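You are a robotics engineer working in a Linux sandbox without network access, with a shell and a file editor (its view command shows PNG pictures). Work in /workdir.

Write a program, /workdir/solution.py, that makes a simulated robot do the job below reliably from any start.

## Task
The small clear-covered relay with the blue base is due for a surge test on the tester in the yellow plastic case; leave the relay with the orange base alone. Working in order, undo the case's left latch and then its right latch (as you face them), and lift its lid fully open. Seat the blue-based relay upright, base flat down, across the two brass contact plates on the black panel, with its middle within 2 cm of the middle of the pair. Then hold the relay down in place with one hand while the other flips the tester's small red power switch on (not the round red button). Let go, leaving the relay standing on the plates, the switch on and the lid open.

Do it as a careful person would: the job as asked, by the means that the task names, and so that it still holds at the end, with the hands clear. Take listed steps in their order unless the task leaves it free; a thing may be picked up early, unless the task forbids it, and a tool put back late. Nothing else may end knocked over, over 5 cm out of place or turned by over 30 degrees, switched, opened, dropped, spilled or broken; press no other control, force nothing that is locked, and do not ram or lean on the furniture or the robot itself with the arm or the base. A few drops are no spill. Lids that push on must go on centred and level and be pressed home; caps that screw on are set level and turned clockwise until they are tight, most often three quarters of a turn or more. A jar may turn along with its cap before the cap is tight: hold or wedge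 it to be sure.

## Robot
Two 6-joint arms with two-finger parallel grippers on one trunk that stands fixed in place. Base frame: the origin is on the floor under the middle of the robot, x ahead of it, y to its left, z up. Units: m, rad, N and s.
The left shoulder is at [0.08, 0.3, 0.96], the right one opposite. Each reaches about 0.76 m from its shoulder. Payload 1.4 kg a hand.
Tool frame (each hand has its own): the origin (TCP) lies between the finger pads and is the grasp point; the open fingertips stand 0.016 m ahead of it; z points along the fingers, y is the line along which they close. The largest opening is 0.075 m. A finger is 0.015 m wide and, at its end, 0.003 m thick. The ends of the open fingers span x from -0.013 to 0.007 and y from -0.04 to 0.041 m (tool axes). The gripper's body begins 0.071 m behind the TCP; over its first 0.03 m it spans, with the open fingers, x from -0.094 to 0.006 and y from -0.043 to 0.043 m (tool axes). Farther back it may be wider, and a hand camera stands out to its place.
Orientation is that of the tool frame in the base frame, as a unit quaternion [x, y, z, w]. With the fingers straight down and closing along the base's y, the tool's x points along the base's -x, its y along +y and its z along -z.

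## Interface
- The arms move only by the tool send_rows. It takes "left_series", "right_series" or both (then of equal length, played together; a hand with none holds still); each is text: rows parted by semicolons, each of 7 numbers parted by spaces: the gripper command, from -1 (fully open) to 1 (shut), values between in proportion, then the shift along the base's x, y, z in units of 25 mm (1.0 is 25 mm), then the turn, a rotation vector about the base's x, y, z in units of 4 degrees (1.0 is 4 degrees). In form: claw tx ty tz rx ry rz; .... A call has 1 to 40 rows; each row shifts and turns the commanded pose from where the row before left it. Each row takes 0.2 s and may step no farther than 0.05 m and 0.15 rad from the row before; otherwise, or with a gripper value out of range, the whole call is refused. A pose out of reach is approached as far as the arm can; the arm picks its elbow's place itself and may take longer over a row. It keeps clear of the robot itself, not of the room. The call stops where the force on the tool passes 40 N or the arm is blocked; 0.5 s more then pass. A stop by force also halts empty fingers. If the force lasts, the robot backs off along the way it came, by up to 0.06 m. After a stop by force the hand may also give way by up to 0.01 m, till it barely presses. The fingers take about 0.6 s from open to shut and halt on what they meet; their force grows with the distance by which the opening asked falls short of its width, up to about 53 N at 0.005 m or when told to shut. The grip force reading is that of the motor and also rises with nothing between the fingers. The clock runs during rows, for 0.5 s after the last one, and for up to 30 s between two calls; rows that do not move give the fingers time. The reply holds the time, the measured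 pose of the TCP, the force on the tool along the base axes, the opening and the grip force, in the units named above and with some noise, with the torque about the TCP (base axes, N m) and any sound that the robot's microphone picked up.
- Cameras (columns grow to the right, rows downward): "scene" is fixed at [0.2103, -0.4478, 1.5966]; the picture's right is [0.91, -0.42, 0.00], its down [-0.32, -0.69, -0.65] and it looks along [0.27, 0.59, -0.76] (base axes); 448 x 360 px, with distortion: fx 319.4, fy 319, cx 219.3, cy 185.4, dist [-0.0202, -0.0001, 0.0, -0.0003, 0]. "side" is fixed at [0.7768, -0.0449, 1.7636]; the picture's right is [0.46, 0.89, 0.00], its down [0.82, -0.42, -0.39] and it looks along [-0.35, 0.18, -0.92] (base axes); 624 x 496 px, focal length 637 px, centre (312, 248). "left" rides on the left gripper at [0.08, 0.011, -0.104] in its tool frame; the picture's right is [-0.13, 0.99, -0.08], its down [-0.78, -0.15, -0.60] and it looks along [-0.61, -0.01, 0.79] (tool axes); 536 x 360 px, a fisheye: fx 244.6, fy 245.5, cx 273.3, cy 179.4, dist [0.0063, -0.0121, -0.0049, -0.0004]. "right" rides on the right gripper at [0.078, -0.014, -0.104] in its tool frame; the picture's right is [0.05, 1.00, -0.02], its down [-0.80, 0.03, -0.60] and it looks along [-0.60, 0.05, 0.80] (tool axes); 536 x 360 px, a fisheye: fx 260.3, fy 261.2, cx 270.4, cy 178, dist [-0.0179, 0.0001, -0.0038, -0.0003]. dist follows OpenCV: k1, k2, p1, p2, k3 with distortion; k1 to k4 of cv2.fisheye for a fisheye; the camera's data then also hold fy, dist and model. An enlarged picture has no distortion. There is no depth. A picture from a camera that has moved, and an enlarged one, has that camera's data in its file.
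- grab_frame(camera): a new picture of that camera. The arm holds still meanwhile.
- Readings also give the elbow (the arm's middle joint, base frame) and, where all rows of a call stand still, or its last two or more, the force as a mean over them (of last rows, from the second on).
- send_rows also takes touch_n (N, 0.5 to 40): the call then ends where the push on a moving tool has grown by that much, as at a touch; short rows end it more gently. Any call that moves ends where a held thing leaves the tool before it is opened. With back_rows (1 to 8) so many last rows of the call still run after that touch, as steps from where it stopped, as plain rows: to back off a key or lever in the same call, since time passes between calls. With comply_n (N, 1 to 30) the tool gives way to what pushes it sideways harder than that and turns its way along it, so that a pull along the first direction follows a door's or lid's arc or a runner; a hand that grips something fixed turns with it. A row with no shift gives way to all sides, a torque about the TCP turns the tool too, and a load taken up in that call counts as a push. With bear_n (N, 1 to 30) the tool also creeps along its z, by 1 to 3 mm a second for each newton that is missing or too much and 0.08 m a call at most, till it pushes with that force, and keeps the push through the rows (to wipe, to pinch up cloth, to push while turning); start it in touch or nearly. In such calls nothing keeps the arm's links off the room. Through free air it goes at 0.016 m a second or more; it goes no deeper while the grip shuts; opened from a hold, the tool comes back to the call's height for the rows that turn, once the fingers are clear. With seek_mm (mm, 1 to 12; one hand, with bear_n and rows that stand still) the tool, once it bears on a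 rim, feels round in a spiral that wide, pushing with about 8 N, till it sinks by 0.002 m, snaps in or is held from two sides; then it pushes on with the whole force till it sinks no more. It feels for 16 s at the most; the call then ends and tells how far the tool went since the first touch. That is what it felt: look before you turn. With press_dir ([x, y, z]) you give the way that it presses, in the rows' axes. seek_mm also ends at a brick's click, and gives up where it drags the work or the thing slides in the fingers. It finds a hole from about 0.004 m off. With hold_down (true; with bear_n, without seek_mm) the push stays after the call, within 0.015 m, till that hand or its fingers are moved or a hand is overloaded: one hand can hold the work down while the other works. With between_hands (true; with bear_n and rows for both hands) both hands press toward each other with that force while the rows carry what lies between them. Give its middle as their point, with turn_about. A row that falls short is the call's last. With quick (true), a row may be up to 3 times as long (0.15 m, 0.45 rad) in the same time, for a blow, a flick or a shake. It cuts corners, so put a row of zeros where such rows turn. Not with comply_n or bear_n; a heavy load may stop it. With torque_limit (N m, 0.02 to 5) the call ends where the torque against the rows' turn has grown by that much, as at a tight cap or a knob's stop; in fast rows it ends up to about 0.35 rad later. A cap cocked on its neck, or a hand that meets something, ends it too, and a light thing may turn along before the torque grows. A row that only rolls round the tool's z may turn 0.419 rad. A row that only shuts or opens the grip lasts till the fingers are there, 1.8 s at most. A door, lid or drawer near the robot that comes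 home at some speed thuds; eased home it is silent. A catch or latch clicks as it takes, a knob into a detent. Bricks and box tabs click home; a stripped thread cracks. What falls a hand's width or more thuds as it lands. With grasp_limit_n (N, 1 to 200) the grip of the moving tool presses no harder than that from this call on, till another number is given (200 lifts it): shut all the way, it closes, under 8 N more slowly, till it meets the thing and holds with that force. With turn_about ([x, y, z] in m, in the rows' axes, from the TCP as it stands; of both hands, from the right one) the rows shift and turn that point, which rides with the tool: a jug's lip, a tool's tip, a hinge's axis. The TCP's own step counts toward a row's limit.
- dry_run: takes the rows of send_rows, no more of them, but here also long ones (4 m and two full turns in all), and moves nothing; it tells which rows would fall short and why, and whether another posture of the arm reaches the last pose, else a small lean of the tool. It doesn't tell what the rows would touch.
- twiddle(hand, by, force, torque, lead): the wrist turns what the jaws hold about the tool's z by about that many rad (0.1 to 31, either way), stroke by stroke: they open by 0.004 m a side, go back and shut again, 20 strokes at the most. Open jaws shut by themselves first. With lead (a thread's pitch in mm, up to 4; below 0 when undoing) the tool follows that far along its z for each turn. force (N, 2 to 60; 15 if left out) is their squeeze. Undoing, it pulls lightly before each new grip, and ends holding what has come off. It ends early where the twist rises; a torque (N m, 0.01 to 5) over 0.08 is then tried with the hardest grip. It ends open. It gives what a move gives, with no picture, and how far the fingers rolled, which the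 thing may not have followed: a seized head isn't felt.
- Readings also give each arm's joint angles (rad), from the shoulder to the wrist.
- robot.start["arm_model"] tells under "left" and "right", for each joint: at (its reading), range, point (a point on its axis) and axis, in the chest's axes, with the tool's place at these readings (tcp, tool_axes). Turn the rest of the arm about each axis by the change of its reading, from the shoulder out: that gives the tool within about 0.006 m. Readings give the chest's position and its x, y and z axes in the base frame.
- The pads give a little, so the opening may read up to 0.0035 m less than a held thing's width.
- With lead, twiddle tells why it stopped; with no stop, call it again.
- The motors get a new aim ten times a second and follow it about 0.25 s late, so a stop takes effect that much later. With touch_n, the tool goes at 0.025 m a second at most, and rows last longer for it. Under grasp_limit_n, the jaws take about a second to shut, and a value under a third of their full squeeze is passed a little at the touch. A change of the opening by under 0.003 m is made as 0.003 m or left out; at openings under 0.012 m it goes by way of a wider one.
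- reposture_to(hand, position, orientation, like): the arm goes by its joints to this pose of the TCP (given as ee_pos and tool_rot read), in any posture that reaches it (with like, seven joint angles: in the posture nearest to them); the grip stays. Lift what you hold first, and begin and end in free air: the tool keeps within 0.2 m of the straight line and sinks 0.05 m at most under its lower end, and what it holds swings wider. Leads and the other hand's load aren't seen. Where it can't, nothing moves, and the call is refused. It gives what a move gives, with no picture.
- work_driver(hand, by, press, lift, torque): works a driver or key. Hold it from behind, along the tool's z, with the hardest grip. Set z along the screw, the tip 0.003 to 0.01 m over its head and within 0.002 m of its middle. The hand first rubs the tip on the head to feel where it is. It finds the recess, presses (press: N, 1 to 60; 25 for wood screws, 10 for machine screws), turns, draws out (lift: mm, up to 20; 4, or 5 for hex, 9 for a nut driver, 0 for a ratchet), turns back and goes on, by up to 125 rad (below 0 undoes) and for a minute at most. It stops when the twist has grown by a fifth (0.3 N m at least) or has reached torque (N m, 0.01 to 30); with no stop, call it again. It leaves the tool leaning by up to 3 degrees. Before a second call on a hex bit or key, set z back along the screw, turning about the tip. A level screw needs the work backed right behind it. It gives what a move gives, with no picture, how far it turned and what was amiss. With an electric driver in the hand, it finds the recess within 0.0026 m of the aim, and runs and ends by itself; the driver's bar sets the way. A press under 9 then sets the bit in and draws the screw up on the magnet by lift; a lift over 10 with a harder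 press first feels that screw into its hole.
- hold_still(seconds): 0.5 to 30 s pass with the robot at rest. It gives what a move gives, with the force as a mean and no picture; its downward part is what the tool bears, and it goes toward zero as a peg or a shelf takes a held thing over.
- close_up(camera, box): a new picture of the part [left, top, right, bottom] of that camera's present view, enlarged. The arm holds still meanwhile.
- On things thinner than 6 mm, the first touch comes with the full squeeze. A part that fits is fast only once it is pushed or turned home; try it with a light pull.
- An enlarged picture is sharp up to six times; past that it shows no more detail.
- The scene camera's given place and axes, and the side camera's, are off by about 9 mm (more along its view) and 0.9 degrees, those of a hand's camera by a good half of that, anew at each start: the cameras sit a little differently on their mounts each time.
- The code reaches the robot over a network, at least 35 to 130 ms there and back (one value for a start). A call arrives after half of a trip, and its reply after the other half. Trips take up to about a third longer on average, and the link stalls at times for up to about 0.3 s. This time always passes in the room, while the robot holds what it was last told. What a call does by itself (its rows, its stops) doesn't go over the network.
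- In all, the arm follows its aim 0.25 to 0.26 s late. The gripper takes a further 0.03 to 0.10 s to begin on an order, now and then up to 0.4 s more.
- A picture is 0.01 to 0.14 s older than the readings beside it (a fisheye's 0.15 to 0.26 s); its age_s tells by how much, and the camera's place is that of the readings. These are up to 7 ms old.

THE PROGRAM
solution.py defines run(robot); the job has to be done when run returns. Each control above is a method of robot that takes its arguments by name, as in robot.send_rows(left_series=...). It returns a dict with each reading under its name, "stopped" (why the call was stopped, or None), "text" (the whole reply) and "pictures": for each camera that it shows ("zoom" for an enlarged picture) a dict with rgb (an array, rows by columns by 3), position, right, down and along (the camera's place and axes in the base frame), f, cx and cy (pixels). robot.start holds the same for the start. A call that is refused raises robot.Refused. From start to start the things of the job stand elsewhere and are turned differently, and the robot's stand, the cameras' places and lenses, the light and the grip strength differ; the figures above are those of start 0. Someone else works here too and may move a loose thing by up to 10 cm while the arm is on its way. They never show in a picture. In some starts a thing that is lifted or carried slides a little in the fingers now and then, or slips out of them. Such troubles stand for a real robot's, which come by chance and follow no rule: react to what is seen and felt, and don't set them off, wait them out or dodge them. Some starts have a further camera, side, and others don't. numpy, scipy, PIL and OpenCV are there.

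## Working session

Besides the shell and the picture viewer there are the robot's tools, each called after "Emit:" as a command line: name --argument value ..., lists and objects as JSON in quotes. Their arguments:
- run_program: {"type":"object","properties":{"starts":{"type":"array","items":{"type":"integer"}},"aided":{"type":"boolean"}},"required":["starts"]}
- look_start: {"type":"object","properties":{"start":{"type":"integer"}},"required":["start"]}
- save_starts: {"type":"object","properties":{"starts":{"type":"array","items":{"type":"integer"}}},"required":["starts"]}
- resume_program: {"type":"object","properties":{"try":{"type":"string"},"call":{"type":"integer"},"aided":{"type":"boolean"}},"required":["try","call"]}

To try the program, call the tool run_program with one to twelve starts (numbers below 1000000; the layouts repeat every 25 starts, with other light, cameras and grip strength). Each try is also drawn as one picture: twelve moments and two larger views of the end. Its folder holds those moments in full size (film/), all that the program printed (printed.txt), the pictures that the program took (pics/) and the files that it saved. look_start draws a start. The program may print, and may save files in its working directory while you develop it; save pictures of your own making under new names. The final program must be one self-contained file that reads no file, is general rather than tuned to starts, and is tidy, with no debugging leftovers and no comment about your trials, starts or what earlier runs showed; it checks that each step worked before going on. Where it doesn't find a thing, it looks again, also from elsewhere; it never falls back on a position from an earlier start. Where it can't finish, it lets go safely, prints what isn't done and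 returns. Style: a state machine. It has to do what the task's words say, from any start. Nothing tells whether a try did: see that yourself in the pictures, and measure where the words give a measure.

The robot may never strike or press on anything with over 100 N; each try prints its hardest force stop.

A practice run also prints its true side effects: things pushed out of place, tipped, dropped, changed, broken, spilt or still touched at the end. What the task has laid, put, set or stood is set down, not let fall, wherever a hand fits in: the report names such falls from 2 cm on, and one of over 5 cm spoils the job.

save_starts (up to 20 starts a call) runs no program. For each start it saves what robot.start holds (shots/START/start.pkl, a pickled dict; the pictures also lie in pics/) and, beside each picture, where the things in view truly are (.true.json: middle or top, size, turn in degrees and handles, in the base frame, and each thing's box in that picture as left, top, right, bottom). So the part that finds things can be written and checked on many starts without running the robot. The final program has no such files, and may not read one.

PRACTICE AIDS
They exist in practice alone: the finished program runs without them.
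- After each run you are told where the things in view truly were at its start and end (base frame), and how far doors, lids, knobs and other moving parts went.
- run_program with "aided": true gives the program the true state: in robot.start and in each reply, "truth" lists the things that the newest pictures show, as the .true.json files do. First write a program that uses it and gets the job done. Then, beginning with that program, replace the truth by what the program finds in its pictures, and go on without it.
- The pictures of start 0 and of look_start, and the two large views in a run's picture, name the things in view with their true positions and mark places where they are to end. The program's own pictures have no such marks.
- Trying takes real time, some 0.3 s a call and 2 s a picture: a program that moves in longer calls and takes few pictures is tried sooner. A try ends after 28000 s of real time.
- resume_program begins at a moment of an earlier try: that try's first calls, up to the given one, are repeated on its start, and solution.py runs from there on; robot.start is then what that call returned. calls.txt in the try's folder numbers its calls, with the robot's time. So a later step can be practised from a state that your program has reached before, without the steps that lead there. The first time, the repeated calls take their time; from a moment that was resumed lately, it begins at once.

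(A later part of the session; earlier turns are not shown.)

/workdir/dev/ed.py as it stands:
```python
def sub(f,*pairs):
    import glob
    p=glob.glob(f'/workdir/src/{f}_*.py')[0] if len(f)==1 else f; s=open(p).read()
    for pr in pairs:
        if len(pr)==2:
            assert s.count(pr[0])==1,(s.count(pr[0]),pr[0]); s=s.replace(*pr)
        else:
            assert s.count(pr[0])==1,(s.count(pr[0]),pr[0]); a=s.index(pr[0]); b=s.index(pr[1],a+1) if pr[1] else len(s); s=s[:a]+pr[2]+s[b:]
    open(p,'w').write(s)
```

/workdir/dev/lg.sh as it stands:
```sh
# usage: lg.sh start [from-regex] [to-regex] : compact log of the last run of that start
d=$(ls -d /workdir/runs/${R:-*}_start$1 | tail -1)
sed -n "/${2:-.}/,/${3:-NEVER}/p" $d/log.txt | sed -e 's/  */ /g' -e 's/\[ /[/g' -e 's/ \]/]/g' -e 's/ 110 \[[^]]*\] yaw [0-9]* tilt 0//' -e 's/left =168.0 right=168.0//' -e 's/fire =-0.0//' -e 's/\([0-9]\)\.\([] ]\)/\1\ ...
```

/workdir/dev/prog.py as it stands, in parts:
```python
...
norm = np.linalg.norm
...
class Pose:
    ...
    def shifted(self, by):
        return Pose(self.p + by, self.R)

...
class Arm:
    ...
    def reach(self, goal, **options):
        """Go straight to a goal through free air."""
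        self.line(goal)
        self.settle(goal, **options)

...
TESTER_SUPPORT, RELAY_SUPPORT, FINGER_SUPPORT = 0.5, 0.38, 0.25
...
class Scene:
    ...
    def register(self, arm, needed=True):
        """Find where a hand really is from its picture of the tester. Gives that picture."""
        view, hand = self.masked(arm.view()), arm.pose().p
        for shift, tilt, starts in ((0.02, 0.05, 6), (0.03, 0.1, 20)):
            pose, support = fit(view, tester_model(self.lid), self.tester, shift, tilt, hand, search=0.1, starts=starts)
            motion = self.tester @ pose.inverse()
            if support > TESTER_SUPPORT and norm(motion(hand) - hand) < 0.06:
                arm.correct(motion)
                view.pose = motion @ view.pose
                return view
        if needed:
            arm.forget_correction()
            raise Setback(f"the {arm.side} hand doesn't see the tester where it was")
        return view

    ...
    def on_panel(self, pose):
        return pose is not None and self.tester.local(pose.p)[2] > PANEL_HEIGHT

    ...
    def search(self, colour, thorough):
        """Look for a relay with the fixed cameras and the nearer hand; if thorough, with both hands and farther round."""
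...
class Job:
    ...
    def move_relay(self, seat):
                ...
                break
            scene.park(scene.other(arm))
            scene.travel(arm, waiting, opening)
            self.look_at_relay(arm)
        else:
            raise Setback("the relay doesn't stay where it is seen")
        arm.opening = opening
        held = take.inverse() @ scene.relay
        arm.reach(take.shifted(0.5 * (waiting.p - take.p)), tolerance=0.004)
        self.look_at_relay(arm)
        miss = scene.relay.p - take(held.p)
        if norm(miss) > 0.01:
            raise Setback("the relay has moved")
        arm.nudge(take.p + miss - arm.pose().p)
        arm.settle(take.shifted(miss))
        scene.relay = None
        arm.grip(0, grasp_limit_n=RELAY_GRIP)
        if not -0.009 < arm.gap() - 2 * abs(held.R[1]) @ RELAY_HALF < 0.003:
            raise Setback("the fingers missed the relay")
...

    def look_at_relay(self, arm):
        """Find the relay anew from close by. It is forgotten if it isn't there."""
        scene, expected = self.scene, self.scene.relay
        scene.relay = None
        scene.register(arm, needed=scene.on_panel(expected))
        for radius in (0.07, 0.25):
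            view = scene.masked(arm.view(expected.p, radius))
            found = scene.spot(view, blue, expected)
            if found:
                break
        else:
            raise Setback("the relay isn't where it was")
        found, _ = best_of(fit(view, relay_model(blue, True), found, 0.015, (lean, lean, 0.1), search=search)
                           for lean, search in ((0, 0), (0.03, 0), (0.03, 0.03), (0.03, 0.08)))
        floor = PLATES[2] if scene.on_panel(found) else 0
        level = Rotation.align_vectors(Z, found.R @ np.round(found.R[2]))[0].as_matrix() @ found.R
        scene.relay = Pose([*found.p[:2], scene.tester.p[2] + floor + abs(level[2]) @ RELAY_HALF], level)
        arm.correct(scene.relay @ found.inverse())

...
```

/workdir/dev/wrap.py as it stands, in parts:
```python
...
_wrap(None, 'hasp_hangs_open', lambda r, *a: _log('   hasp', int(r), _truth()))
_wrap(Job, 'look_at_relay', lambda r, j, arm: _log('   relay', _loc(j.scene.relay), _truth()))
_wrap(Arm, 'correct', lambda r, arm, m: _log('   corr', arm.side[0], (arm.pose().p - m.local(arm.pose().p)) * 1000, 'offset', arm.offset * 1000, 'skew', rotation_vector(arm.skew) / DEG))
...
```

View /workdir/dev/v/s.png

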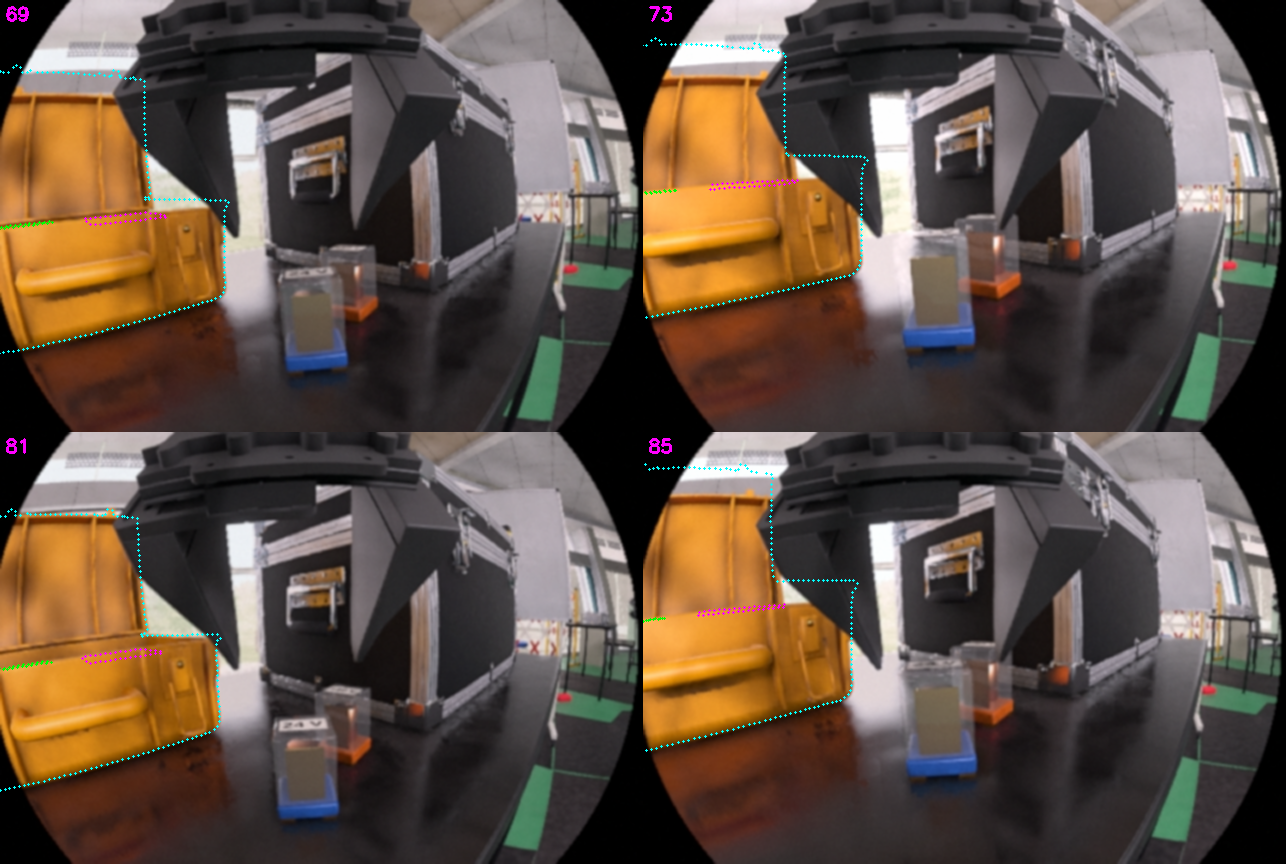

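```bash
cd /workdir/dev; cat > t30.py <<'E'
import re,glob,numpy as np
for f in sorted(glob.glob('../runs/03[12]_*/log.txt')):
    L=open(f).read().split('\n'); sup=None
    for i,l in enumerate(L):
        m=re.search(r'^\[(\d+)\]\s+fit register (\w+) ([\d.]+) moved \[([^\]]*)\]',l)
        if m: sup=(int(m[1]),float(m[3]),np.array(m[4].split(),float))
        m=re.search(r'^\[(\d+)\]\s+relay \[([^\]]*)\].* 24\s+\[([^\]]*)\]',l)
        if m and sup:
            e=np.array(m[2].split(),float)-np.array(m[3].split(),float)
            if float(m[2].split()[2])<60: print(f[8:20],m[1],'sup',sup[1],'moved',round(np.linalg.norm(sup[2])),'err',e.round(0))
E
python3 t30.py | sort -k4,4n
```

```text
032_start119 89 sup 0.05 moved 73 err [-5. -9.  0.]
032_start119 85 sup 0.18 moved 8 err [-5. -8.  0.]
032_start115 157 sup 0.27 moved 15 err [17. -3.  0.]
032_start100 85 sup 0.32 moved 19 err [ 6. -5.  0.]
032_start115 189 sup 0.34 moved 15 err [ 1. -5.  0.]
032_start100 81 sup 0.35 moved 22 err [ 7. -5.  0.]
032_start119 111 sup 0.35 moved 52 err [-4. -4.  0.]
032_start122 113 sup 0.38 moved 4 err [ 1. -1.  1.]
032_start122 91 sup 0.38 moved 32 err [-2.  1.  1.]
032_start112 98 sup 0.42 moved 28 err [22. 39.  1.]
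032_start115 177 sup 0.42 moved 17 err [19. -3.  0.]
032_start122 88 sup 0.42 moved 15 err [-6.  3.  1.]
032_start122 68 sup 0.44 moved 7 err [-2. -3.  1.]
032_start115 153 sup 0.47 moved 51 err [14. -3.  0.]
032_start119 107 sup 0.48 moved 38 err [-3. -7.  0.]
032_start115 148 sup 0.49 moved 14 err [ 14. -12.   0.]
032_start109 130 sup 0.5 moved 3 err [-0. -5.  0.]
032_start115 185 sup 0.51 moved 22 err [-1. -5.  0.]
032_start122 71 sup 0.51 moved 5 err [ 1. -1.  1.]
032_start112 127 sup 0.52 moved 15 err [ 3. -3.  1.]
032_start112 86 sup 0.52 moved 44 err [25. 42.  1.]
032_start112 123 sup 0.53 moved 13 err [9. 7. 1.]
032_start112 138 sup 0.53 moved 31 err [21. 23.  1.]
032_start112 146 sup 0.53 moved 14 err [27. 24.  1.]
032_start112 150 sup 0.53 moved 32 err [ 8. -1.  1.]
032_start112 70 sup 0.53 moved 24 err [12. 16.  1.]
032_start112 74 sup 0.54 moved 40 err [22. 44.  1.]
032_start122 105 sup 0.55 moved 21 err [ 3. -5.  1.]
032_start102 91 sup 0.56 moved 10 err [-1. -5.  0.]
032_start115 78 sup 0.56 moved 4 err [-0. -7.  0.]
032_start100 107 sup 0.57 moved 3 err [-2. -3.  0.]
032_start112 94 sup 0.57 moved 17 err [24. 37.  1.]
032_start115 74 sup 0.58 moved 25 err [-0. -6.  0.]
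032_start109 126 sup 0.61 moved 15 err [-0. -4.  0.]
032_start112 120 sup 0.61 moved 36 err [7. 9. 1.]
032_start112 135 sup 0.62 moved 7 err [ 2. -0.  1.]
032_start112 82 sup 0.62 moved 45 err [10.  9.  1.]
032_start102 87 sup 0.66 moved 46 err [-1. -4.  0.]
032_start104 90 sup 0.66 moved 6 err [ 1. -8.  0.]
032_start104 69 sup 0.67 moved 2 err [ 2. -2.  0.]
032_start115 182 sup 0.67 moved 11 err [ 4. -1.  0.]
032_start104 87 sup 0.69 moved 18 err [ 1. -6.  0.]
032_start100 103 sup 0.71 moved 11 err [-0. -1.  0.]
032_start104 65 sup 0.74 moved 6 err [ 0. -5.  0.]
032_start122 110 sup 0.77 moved 19 err [-1. -1.  1.]
031_start103 66 sup 0.78 moved 4 err [-5.  6.  1.]
031_start103 68 sup 0.78 moved 4 err [-3.  6.  1.]
031_start108 100 sup 0.8 moved 17 err [-0. -6.  1.]
031_start108 104 sup 0.8 moved 17 err [-1. -0.  1.]
031_start108 106 sup 0.8 moved 17 err [-1. -0.  1.]
031_start108 66 sup 0.8 moved 17 err [ 2. -0.  1.]
031_start108 69 sup 0.8 moved 17 err [ 2. -0.  1.]
031_start108 85 sup 0.8 moved 17 err [-1.  2.  1.]
031_start108 87 sup 0.8 moved 17 err [-2.  4.  1.]
031_start111 72 sup 0.8 moved 2 err [16.  8.  1.]
031_start111 74 sup 0.8 moved 2 err [-1. -2.  1.]
031_start111 76 sup 0.8 moved 2 err [ 0. -2.  1.]
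031_start102 151 sup 0.82 moved 20 err [-4.  6.  0.]
031_start102 164 sup 0.82 moved 20 err [-3.  6.  0.]
031_start102 179 sup 0.82 moved 20 err [-6.  5.  0.]
031_start117 131 sup 0.84 moved 28 err [ 1. -2.  1.]
031_start117 134 sup 0.84 moved 28 err [-1. -1.  1.]
031_start117 152 sup 0.84 moved 28 err [-2. -5.  1.]
031_start117 156 sup 0.84 moved 28 err [1. 9. 1.]
031_start117 158 sup 0.84 moved 28 err [-0.  9.  1.]
031_start105 102 sup 0.85 moved 18 err [ 2. -1.  0.]
031_start105 105 sup 0.85 moved 18 err [-2.  0.  0.]
031_start105 83 sup 0.85 moved 18 err [ 1. -3.  0.]
031_start105 86 sup 0.85 moved 18 err [ 2. -3.  0.]
031_start102 103 sup 0.86 moved 5 err [-4. 24.  0.]
031_start102 119 sup 0.86 moved 5 err [21. 30.  0.]
031_start102 83 sup 0.86 moved 5 err [ 8. 16.  0.]
031_start102 86 sup 0.86 moved 5 err [ 3. 14.  0.]
031_start111 116 sup 0.86 moved 10 err [ 1. -7.  1.]
031_start111 119 sup 0.86 moved 10 err [ 3. -8.  1.]
031_start111 136 sup 0.86 moved 10 err [-1. -2.  1.]
031_start111 140 sup 0.86 moved 10 err [ 1. -2.  1.]
031_start111 142 sup 0.86 moved 10 err [ 2. -3.  1.]
031_start117 81 sup 0.86 moved 26 err [ 2. -0.  1.]
031_start117 84 sup 0.86 moved 26 err [ 6. -1.  1.]
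```

```bash
cd /workdir/dev; python3 - <<'E'
from ed import sub
sub('d',('''        """Find where a hand really is from its picture of the tester. Gives that picture."""
''','''        """Find where a hand really is from its picture of the tester; if not needed, only from a clear one. Gives it."""
'''),('''            if support > TESTER_SUPPORT and norm(motion(hand) - hand) < 0.06:''','''            if support > TESTER_SUPPORT + 0.15 * (not needed) and norm(motion(hand) - hand) < 0.06:'''))
sub('e',('''        arm.reach(take.shifted(0.5 * (waiting.p - take.p)), tolerance=0.004)
        self.look_at_relay(arm)
''','''        arm.reach(take.shifted(0.5 * (waiting.p - take.p)), tolerance=0.004)
        self.look_at_relay(arm, line_up=False)
'''),('''    def look_at_relay(self, arm):''','''    def look_at_relay(self, arm, line_up=True):'''),
('''        scene.register(arm, needed=scene.on_panel(expected))
''','''        if line_up:
            scene.register(arm, needed=scene.on_panel(expected))
'''))
E
sed -i "s/_wrap(Job, 'look_at_relay', lambda r, j, arm:/_wrap(Job, 'look_at_relay', lambda r, j, arm, **k:/" wrap.py
R=032 sh lg.sh 115 'practice drop' | grep -v "settle\|corr\|fit look" | cut -c1-200 | head -150
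```

```text
[84] !! SETBACK practice drop TRUE case [631.1 30.1 744] -81.9  lid=105.0 24 [-6.2 12.9 100] yaw 46 tilt 91 power=-18.0 
[85] l let_go/relax 1 tip [-192.6 -310.7 338.2] h-32 t25 y-122 F [-1.8 -1.7 -4.3] gap 0.0 
[86] r let_go/relax 1 tip [42.8 -85.1 194.4] h23 t47 y-66 F [-1.1 4.1 0] gap 0.0 
[87] r let_go/nudge 4 tip [52.5 -106.4 232.9] h23 t48 y-66 F [-1.9 4.6 2] gap 0.0 
[88] r travel/travel 10 tip [171.9 -364.4 335] h22 t25 y-68 F [-1.2 2.5 4.2] gap 0.0 
[89] fit track_tester scene 0.72 moved [1.2 -2 0] [0 0 -0]
[90] r travel/travel 8 tip [140.8 -350.4 116.6] h27 t11 y-63 F [1 1.3 2.3] gap 75.0 
[91] fit register right 0.39 moved [1.6 -4.4 -15.1] [-3.2 -0.2 0.6]
[91] fit register right 0.53 moved [23.9 -40.6 -52.6] [-6.7 13.1 -4.8]
[92] r travel/travel 8 tip [62.9 -131.1 154] h24 t30 y-66 F [-2.6 5 1.8] gap 75.0 
[93] fit register right 0.81 moved [1.9 -4.5 -5.6] [-1.5 -0.3 0.2]
[93] find_relay right blue 0.23 [-1.4 24 100.6] h-90 t180 y101
[93] find_relay right blue 0.28 [-64.4 159.2 18.5] h61 t90 y-119
[93] find_relay right blue 0.30 [-2.5 6.3 102.4] h45 t90 y-135
[94] r travel/travel 8 tip [-11.6 -324.4 112.8] h47 t10 y-44 F [-3.2 2.8 0.5] gap 75.0 
[95] fit register right 0.67 moved [-4.6 3.6 -2.1] [-0.4 -0.1 -0.1]
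[95] find_relay right blue 0.10 [5.7 32.9 110.6] h-90 t180 y97
[95] find_relay right blue 0.16 [-31.6 240.6 16.9] h74 t90 y-106
[95] find_relay right blue 0.32 [46.4 -48 99] h-95 t90 y85
[96] r travel/travel 8 tip [226 -314.9 113.7] h10 t9 y-80 F [-1.2 2.1 -0.5] gap 75.0 
[97] fit register right 0.29 moved [6.7 -14.6 -2.3] [-0.1 0.1 0.3]
[97] fit register right 0.30 moved [9.3 -13.3 -9.3] [-1.3 0.7 1]
[98] r travel/travel 7 tip [133.9 -410.6 149.9] h-145 t10 y-54 F [1.8 -2.7 -2.2] gap 75.0 
[99] fit register right 0.06 moved [-56.8 -13.3 -76.3] [-2.2 5.6 0.6]
[99] fit register right 0.06 moved [-40.9 -49.8 -95.6] [-4.7 7.9 -2.5]
[100] r travel/travel 10 tip [-84.2 -212.5 93.7] h43 t30 y-47 F [-0.1 1.3 0.8] gap 75.0 
[101] fit register right 0.60 moved [-2.7 1.8 4.5] [0.5 -0.1 -0.3]
[101] find_relay right blue 0.30 [7.4 51.6 109.5] h-90 t180 y91
[101] find_relay right blue 0.27 [2 236.9 32] h-46 t0 y134
[101] find_relay right blue 0.47 [-7.4 10.8 99.8] h47 t90 y-133
[102] r travel/travel 12 tip [170.2 -363.7 333.2] h23 t25 y-68 F [-1.6 2.8 3.2] gap 75.0 
[102] == SEAT_RELAY -> BRING_NEAR cpu 111 t 269 TRUE case [631.1 30.1 744] -81.9  lid=105.0 24 [-6.2 12.9 100] yaw 46 tilt 91 power=-18.0 
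[103] fit track_tester scene 0.71 moved [1.2 -2 0] [0 0 -0]
[104] r travel/travel 13 tip [2.3 -184.8 112] h0 t40 y-0 F [-0.3 3 2.2] gap 35.0 
[105] fit register right 0.78 moved [3.9 -10.1 8.9] [0.4 -2.4 -1.7]
[106] r slide_tester/reach 4 tip [1.6 -158.7 74.2] h0 t40 y0 F [5.7 -6.8 1.5] gap 35.0 
[109] r slide_tester/nudge 3 tip [1.8 -139.3 52] h-1 t40 y-1 F [4.7 -6 1.8] gap 35.0 
[110] r slide_tester/grip 3 tip [1.9 -138.5 52.1] h-1 t40 y-0 F [1.4 -1.4 0.6] gap 15.7 
[111] r bring_near/slide_tester 40 tip [-2.2 -149.7 50.3] h1 t41 y1 F [-1.6 9.8 0.3] gap 15.7 
[112] r bring_near/slide_tester 5 tip [-3.5 -155.7 50.1] h1 t41 y0 F [-3.8 11.2 2] gap 15.7 
[113] r bring_near/slide_tester 8 tip [-3 -165.9 49.6] h1 t41 y-0 F [-1.7 10 0.7] gap 15.7 
[114] r slide_tester/relax 5 tip [-1.5 -162.8 52.5] h0 t42 y-0 F [2.7 0.7 0] gap 15.7 
[115] r slide_tester/grip 3 tip [-3.2 -166.4 51.3] h0 t41 y-0 F [-0.4 1.8 0.1] gap 33.9 
[116] r slide_tester/nudge 6 tip [-3.4 -212.6 100.9] h1 t41 y0 F [-2.8 3.7 -1.3] gap 33.9 
[116] == BRING_NEAR -> SEAT_RELAY cpu 114 t 302 TRUE case [609 25.4 744] -82.6  lid=105.0 24 [-6.9 14.1 100] yaw 46 tilt 91 power=-18.0 
[117] r travel/travel 13 tip [174.5 -338.9 328.1] h21 t24 y-68 F [-1.7 1.9 1.8] gap 33.9 
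[118] fit track_tester scene 0.65 moved [3.9 -6.2 0] [0 0 -0.7]
[119] l travel/travel 12 tip [-23.3 -9.8 161.3] h-42 t40 y-132 F [-4.1 -8.6 -0.8] gap 72.0 
[120] fit register left 0.79 moved [10.7 9.4 2.8] [0.7 -2.3 -1.4]
[121] fit spot left 0.68 moved [2.3 -0.6 0.4] [-0 -0 -0.1]
[121] relay [-6.9 12.7 102] h47 t90 y-133 TRUE case [609 25.4 744] -82.6  lid=105.0 24 [-6.9 14.1 100] yaw 46 tilt 91 power=-18.0 
[122] l move_relay/reach 3 tip [-13.7 4.5 129.2] h-42 t40 y-133 F [-4.3 -9.7 -0.8] gap 72.0 
[124] fit register left 0.79 moved [2.5 -0.7 0.7] [-0.6 -1.7 0.2]
[125] fit spot left 0.69 moved [0.4 0.4 -2.5] [0 -0 1.3]
[125] relay [-7.3 13.1 102] h48 t90 y-132 TRUE case [609 25.4 744] -82.6  lid=105.0 24 [-6.9 14.1 100] yaw 46 tilt 91 power=-18.0 
[126] l move_relay/nudge 4 tip [-4.2 17.1 91.9] h-44 t38 y-133 F [-5 -9.3 -0.3] gap 72.0 
[131] l move_relay/grip 3 tip [-2.6 18 91.1] h-43 t40 y-133 F [0.7 0.3 0.4] gap 57.7 
[132] l move_relay/nudge 3 tip [-7 9.3 108.3] h-44 t37 y-132 F [-0 0.6 -3.4] gap 57.7 
[133] l travel/travel 24 tip [-3.3 -214.9 47.8] h13 t39 y-76 F [0.3 1.3 1] gap 57.7 
[136] l feel/nudge 2 tip [0.7 -213.3 35] h13 t40 y-76 F [0.4 -0 0.8] gap 57.7 
[137] l feel/nudge 1 tip [-0.6 -213.9 23.7] h13 t40 y-76 F [0.2 -0 0.2] gap 57.7 
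[138] l feel/nudge 1 tip [-1.4 -214 17.9] h13 t40 y-76 F [-0.8 0.5 1] gap 57.7 
[139] l feel/nudge 1 tip [-2.4 -215 13.9] h13 t40 y-76 F [-0.9 0.1 0.6] gap 57.7 
[140] l feel/nudge 1 tip [-2.3 -214.2 11.2] h13 t40 y-76 F [-1.3 -0.9 2.2] gap 57.7 
[141] l feel/nudge 1 tip [-1.5 -214.3 9.2] h13 t40 y-76 F [-0.7 -0.8 1.1] gap 57.7 
[142] l feel/nudge 1 tip [-1.6 -213.3 6.2] h13 t40 y-76 F [-2.7 -2 3] gap 57.7 
[143] l feel/nudge 1 tip [0.1 -214.2 4.9] h13 t40 y-76 F [2.1 0.7 1.8] gap 57.7 
[144] l feel/nudge 1 tip [1.2 -212.9 4.3] h12 t40 y-75 F [-1.7 -0.6 2.3] gap 57.7 
[145] l move_relay/grip 3 tip [1.1 -212.7 4.3] h12 t40 y-75 F [-0.6 0.2 2.4] gap 71.7 
[146] l move_relay/nudge 6 tip [-1.5 -242.7 54.2] h15 t40 y-77 F [-1.4 1.4 -3.2] gap 71.7 
[147] fit register left 0.46 moved [-3.4 -13.6 -2.2] [-3 -2.8 -1.1]
[147] fit register left 0.49 moved [-2.6 -13.6 -1.1] [-3.1 -3.1 -1.2]
[148] fit spot left 0.49 moved [-2.1 -4.6 -3.8] [-0 -0 -0.1]
[148] fit spot left 0.69 moved [-2.8 -5.1 -3.5] [-4.1 2.6 -3.2]
[148] relay [4.1 -224.9 18] h-259 t90 y-79 TRUE case [609 25.4 744] -82.6  lid=105.0 24 [-10.4 -213.4 18] yaw 10 tilt 91 power=-18.0 
[148] == SEAT_RELAY -> SEAT_RELAY cpu 149 t 357 TRUE case [609 25.4 744] -82.6  lid=105.0 24 [-10.4 -213.4 18] yaw 10 tilt 91 power=-18.0 
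[149] l travel/travel 11 tip [-189.5 -297.1 329.7] h-32 t24 y-122 F [3.2 1 -1.9] gap 71.7 
[150] fit track_tester scene 0.67 moved [0 0 0] [0 0 -0]
[151] l travel/travel 11 tip [-34.5 -229.6 75.2] h-78 t50 y-169 F [-0.5 -0.3 2.8] gap 55.7 
[152] fit register left 0.46 moved [-28.1 9 41.2] [-2.9 -4.9 0.6]
[152] fit register left 0.47 moved [-27.7 9.3 41.3] [-3 -5.1 0.6]
[153] fit spot left 0.48 moved [8 0.5 8.8] [-0 -0 -2.1]
[153] fit spot left 0.74 moved [8.5 1.5 8.1] [-3.3 -5.7 -1.3]
[153] relay [4.1 -216.1 18] h-260 t90 y-80 TRUE case [609 25.4 744] -82.6  lid=105.0 24 [-10.4 -213.4 18] yaw 10 tilt 91 power=-18.0 
[154] l move_relay/reach 3 tip [-17.3 -216.7 46.5] h-79 t50 y-170 F [0.1 -0 2.4] gap 55.7 
[156] fit register left 0.24 moved [2.6 -5 3.7] [1 0.1 -1]
[156] fit register left 0.27 moved [6.3 -12.3 4.6] [1.6 -0.8 1.1]
[157] fit spot left 0.44 moved [-0.2 -2.3 0.9] [-0 -0 -0.2]
[157] fit spot left 0.34 moved [2.8 -3.3 0.6] [-0.4 0.3 -7.5]
[157] find_relay left blue 0.17 [161.9 -182.5 31.9] h-90 t180 y129
[157] find_relay left blue 0.25 [7.1 -213.8 18.7] h-268 t90 y-88
[157] relay [6.4 -216.6 18] h-261 t90 y-81 TRUE case [609 25.4 744] -82.6  lid=105.0 24 [-10.4 -213.4 18] yaw 10 tilt 91 power=-18.0 
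[158] l move_relay/nudge 3 tip [1.2 -219.8 6.9] h-81 t50 y-171 F [-3.6 -3.3 4.3] gap 55.7 
[160] l move_relay/grip 3 tip [5.1 -217.5 9.1] h-81 t50 y-171 F [-1.4 -1.2 0.7] gap 34.7 
[161] l move_relay/nudge 3 tip [0.7 -222.5 34.1] h-82 t49 y-169 F [0.4 -0 -4.3] gap 34.7 
[162] l travel/travel 35 tip [-6.2 -216.5 66.5] h14 t39 y104 F [-6.7 -0.4 0.9] gap 34.7 
[164] l feel/nudge 2 tip [1.1 -212.9 57] h13 t40 y104 F [0.5 0.5 1.5] gap 34.7 
[165] l feel/nudge 1 tip [-1.6 -214.5 45.4] h13 t40 y104 F [0.9 -0.1 1] gap 34.7 
[166] l feel/nudge 1 tip [-1.3 -214.8 40.8] h13 t40 y104 F [-3.7 -0.8 2.4] gap 34.7 
[167] l feel/nudge 1 tip [-1.3 -214.3 38.8] h13 t40 y104 F [-0.7 -0.4 2] gap 34.7 
[168] l feel/nudge 1 tip [-1.8 -214.1 36.2] h13 t40 y104 F [0.3 0.4 2] gap 34.7 
[169] l feel/nudge 1 tip [-1.3 -213.5 33.9] h13 t40 y104 F [-1 -0.8 1.7] gap 34.7 
[170] l feel/nudge 1 tip [-1.6 -213.8 30] h13 t40 y104 F [3.8 1 -0.3] gap 34.7 
[171] l feel/nudge 1 tip [-1.6 -214.2 27.8] h13 t40 y104 F [0.4 -0.3 1.3] gap 34.7 
[172] l feel/nudge 1 tip [-1 -213.5 25.8] h13 t40 y104 F [1 -0.3 1.4] gap 34.7 
[173] l feel/nudge 1 tip [-0.6 -212.9 25.5] h12 t40 y105 F [-1.3 -0.5 2.2] gap 34.7 
[174] l move_relay/grip 3 tip [-0.4 -213.1 25.6] h12 t40 y105 F [-0.4 -0.3 1.1] gap 55.7 
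[175] l move_relay/nudge 6 tip [-2.6 -242.8 76.1] h14 t40 y103 F [3.1 0.9 -3.7] gap 55.7 
[176] fit register left 0.42 moved [0.4 -12.6 10.6] [-2.6 -3.5 1.8]
[176] fit register left 0.42 moved [0.8 -12.8 11.2] [-2.7 -3.8 1.8]
[177] fit spot left 0.42 moved [1 -2.1 -12.9] [-0 0 1.1]
[177] fit spot left 0.61 moved [-0.4 -3.6 -3.3] [-2.8 -3.7 0.9]
[177] relay [3 -222.4 29] h-46 t180 y-165 TRUE case [609 25.4 744] -82.6  lid=105.0 24 [-16.3 -219.7 29] yaw 14 tilt 0 power=-18.0 
[177] == SEAT_RELAY -> SEAT_RELAY cpu 200 t 439 TRUE case [609 25.4 744] -82.6  lid=105.0 24 [-16.3 -219.7 29] yaw 14 tilt 0 power=-18.0 
[178] l travel/travel 23 tip [-190.7 -295.8 327.8] h-32 t24 y-123 F [1.7 -0.3 -2.1] gap 55.7 
[179] fit track_tester scene 0.67 moved [0 0 0] [0 0 -0]
[180] r travel/travel 15 tip [25.6 -218.6 98] h-256 t44 y15 F [0 -6.3 0.7] gap 55.7 
[181] fit register right 0.67 moved [6.4 8.8 -2.4] [-1.3 -2.5 3.4]
[182] fit spot right 0.82 moved [0.4 14.8 2.3] [0 -0 -1.2]
[182] relay [-11.9 -220.4 29] h-270 t180 y-167 TRUE case [609 25.4 744] -82.6  lid=105.0 24 [-16.3 -219.7 29] yaw 14 tilt 0 power=-18.0 
[183] r travel/travel 17 tip [-7.6 -245.9 95.9] h14 t50 y-76 F [1 -0.7 3.6] gap 55.7 
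[184] fit register right 0.50 moved [-0.3 13.5 17] [6.9 -0.7 0.1]
[184] fit register right 0.51 moved [-0.2 13.7 17.4] [7.2 -0.8 0.3]
[185] fit spot right 0.77 moved [-4.9 4.9 -1.8] [-0 0 1]
[185] relay [-16.9 -225.1 29] h-62 t180 y-167 TRUE case [609 25.4 744] -82.6  lid=105.0 24 [-16.3 -219.7 29] yaw 14 tilt 0 power=-18.0 
[186] r move_relay/reach 3 tip [-16.4 -235.1 66.7] h12 t50 y-77 F [0.5 -0.7 2.4] gap 55.7 
[188] fit register right 0.31 moved [-3 -1.7 -12] [-1.2 8.4 2.3]
[188] fit register right 0.34 moved [-4.7 -1.3 -14.1] [-1 10.4 3.2]
[189] fit spot right 0.84 moved [0.5 -1.1 0.9] [0 -0 -0.3]
[189] relay [-15.7 -224.7 29] h35 t180 y-168 TRUE case [609 25.4 744] -82.6  lid=105.0 24 [-16.3 -219.7 29] yaw 14 tilt 0 power=-18.0 
[190] r move_relay/nudge 3 tip [-14.1 -219.6 31.2] h12 t50 y-78 F [0.7 -3.6 3.4] gap 55.7 
[192] r move_relay/grip 3 tip [-18.9 -214.2 33.3] h13 t50 y-78 F [1 -0.7 2.3] gap 34.7 
[193] r move_relay/nudge 3 tip [-13.4 -219.2 55.6] h12 t48 y-76 F [-1.6 0.8 -4.2] gap 34.7 
[194] r travel/travel 16 tip [75.5 1.1 149.7] h-7 t49 y-96 F [3.9 -7.6 -1.2] gap 34.7 
[195] fit register right 0.81 moved [3.7 -2 -1.3] [-0.4 -0.5 -0.3]
[197] r feel/nudge 2 tip [75.2 11 144.5] h-6 t50 y-96 F [-0.3 -0.4 1.3] gap 34.7 
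[198] r feel/nudge 1 tip [75.8 9.1 132.3] h-6 t50 y-96 F [-0.9 0.9 1.4] gap 34.7 
[199] r feel/nudge 1 tip [76.1 9.6 126.4] h-6 t50 y-96 F [-1.8 0.8 1.6] gap 34.7 
[200] r feel/nudge 1 tip [76.2 9.3 123.2] h-6 t50 y-96 F [-0.6 -0.2 0.6] gap 34.7 
[201] r feel/nudge 1 tip [76.4 9.2 119.8] h-6 t50 y-96 F [-0.4 0.2 1.3] gap 34.7 
[202] r feel/nudge 1 tip [76.1 9.4 118.2] h-6 t50 y-96 F [-0.7 1.7 1] gap 34.7 
[203] r feel/nudge 1 tip [75.6 9.6 118.1] h-6 t50 y-97 F [1.5 -1.3 1.1] gap 34.7 
[204] r move_relay/grip 3 tip [75.8 10 118.5] h-6 t50 y-97 F [-0.3 -1.8 0.8] gap 55.7 
[205] r move_relay/nudge 6 tip [72.9 -18.2 166.6] h-6 t50 y-96 F [-1.9 6.1 -0.2] gap 55.7 
[206] fit register right 0.82 moved [-2.7 3 1.9] [0 0.3 -0]
[207] fit spot right 0.78 moved [0.3 -0.6 -0.3] [-0 0 0.1]
[207] relay [75.6 0.2 113] h-101 t180 y174 TRUE case [609 25.4 744] -82.6  lid=105.0 24 [74 0.5 113] yaw 85 tilt 0 power=-18.0 
[207] == SEAT_RELAY -> SWITCH_ON cpu 238 t 526 TRUE case [609 25.4 744] -82.6  lid=105.0 24 [74 0.5 113] yaw 85 tilt 0 power=-18.0 
[208] r travel/travel 12 tip [172.3 -342.4 333.5] h21 t25 y-68 F [1 -0.5 -2.7] gap 55.7 
```

```bash
cd /workdir/dev; cat mk.sh; sh mk.sh 8; tail -5 ../solution.py; grep -n "_dropping\|noside" ../solution.py | head
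```

```text
# usage: mk.sh [max setbacks] [stop after state] : dev/prog.py = the program; solution.py = the program + logging wrapper
cd /workdir && cat src/[a-e]_*.py > dev/prog.py && sed -e "s/^_MAXSET = .*/_MAXSET = ${1:-99}/" -e "s/^_STOP = .*/_STOP = '$2'/" dev/wrap.py | cat dev/prog.py - ${X:+dev/$X} > solution.py && python3 -m py_compile solution.py
    except AssertionError: print('aborted')
    finally:
        print('calls', robot._n, 'cpu', round(time.process_time()))
        pickle.dump(_Q, open('rows.pkl', 'wb'))
        pickle.dump([dict(n=v.n, name=v.name, pose=(v.pose.p, v.pose.R), fits=v.fits, truth=v.truth, lid=v.lid, tester=v.tester and (v.tester.p, v.tester.R), hidden=[c.normals for c in v.masks[-1]]) for v in _V], open('views.pkl', 'wb'))
1619:        who = [f.name for f in traceback.extract_stack() if f.name not in ('new', '_call', 'send', 'line', 'run', '_dropping')][-2:]
```

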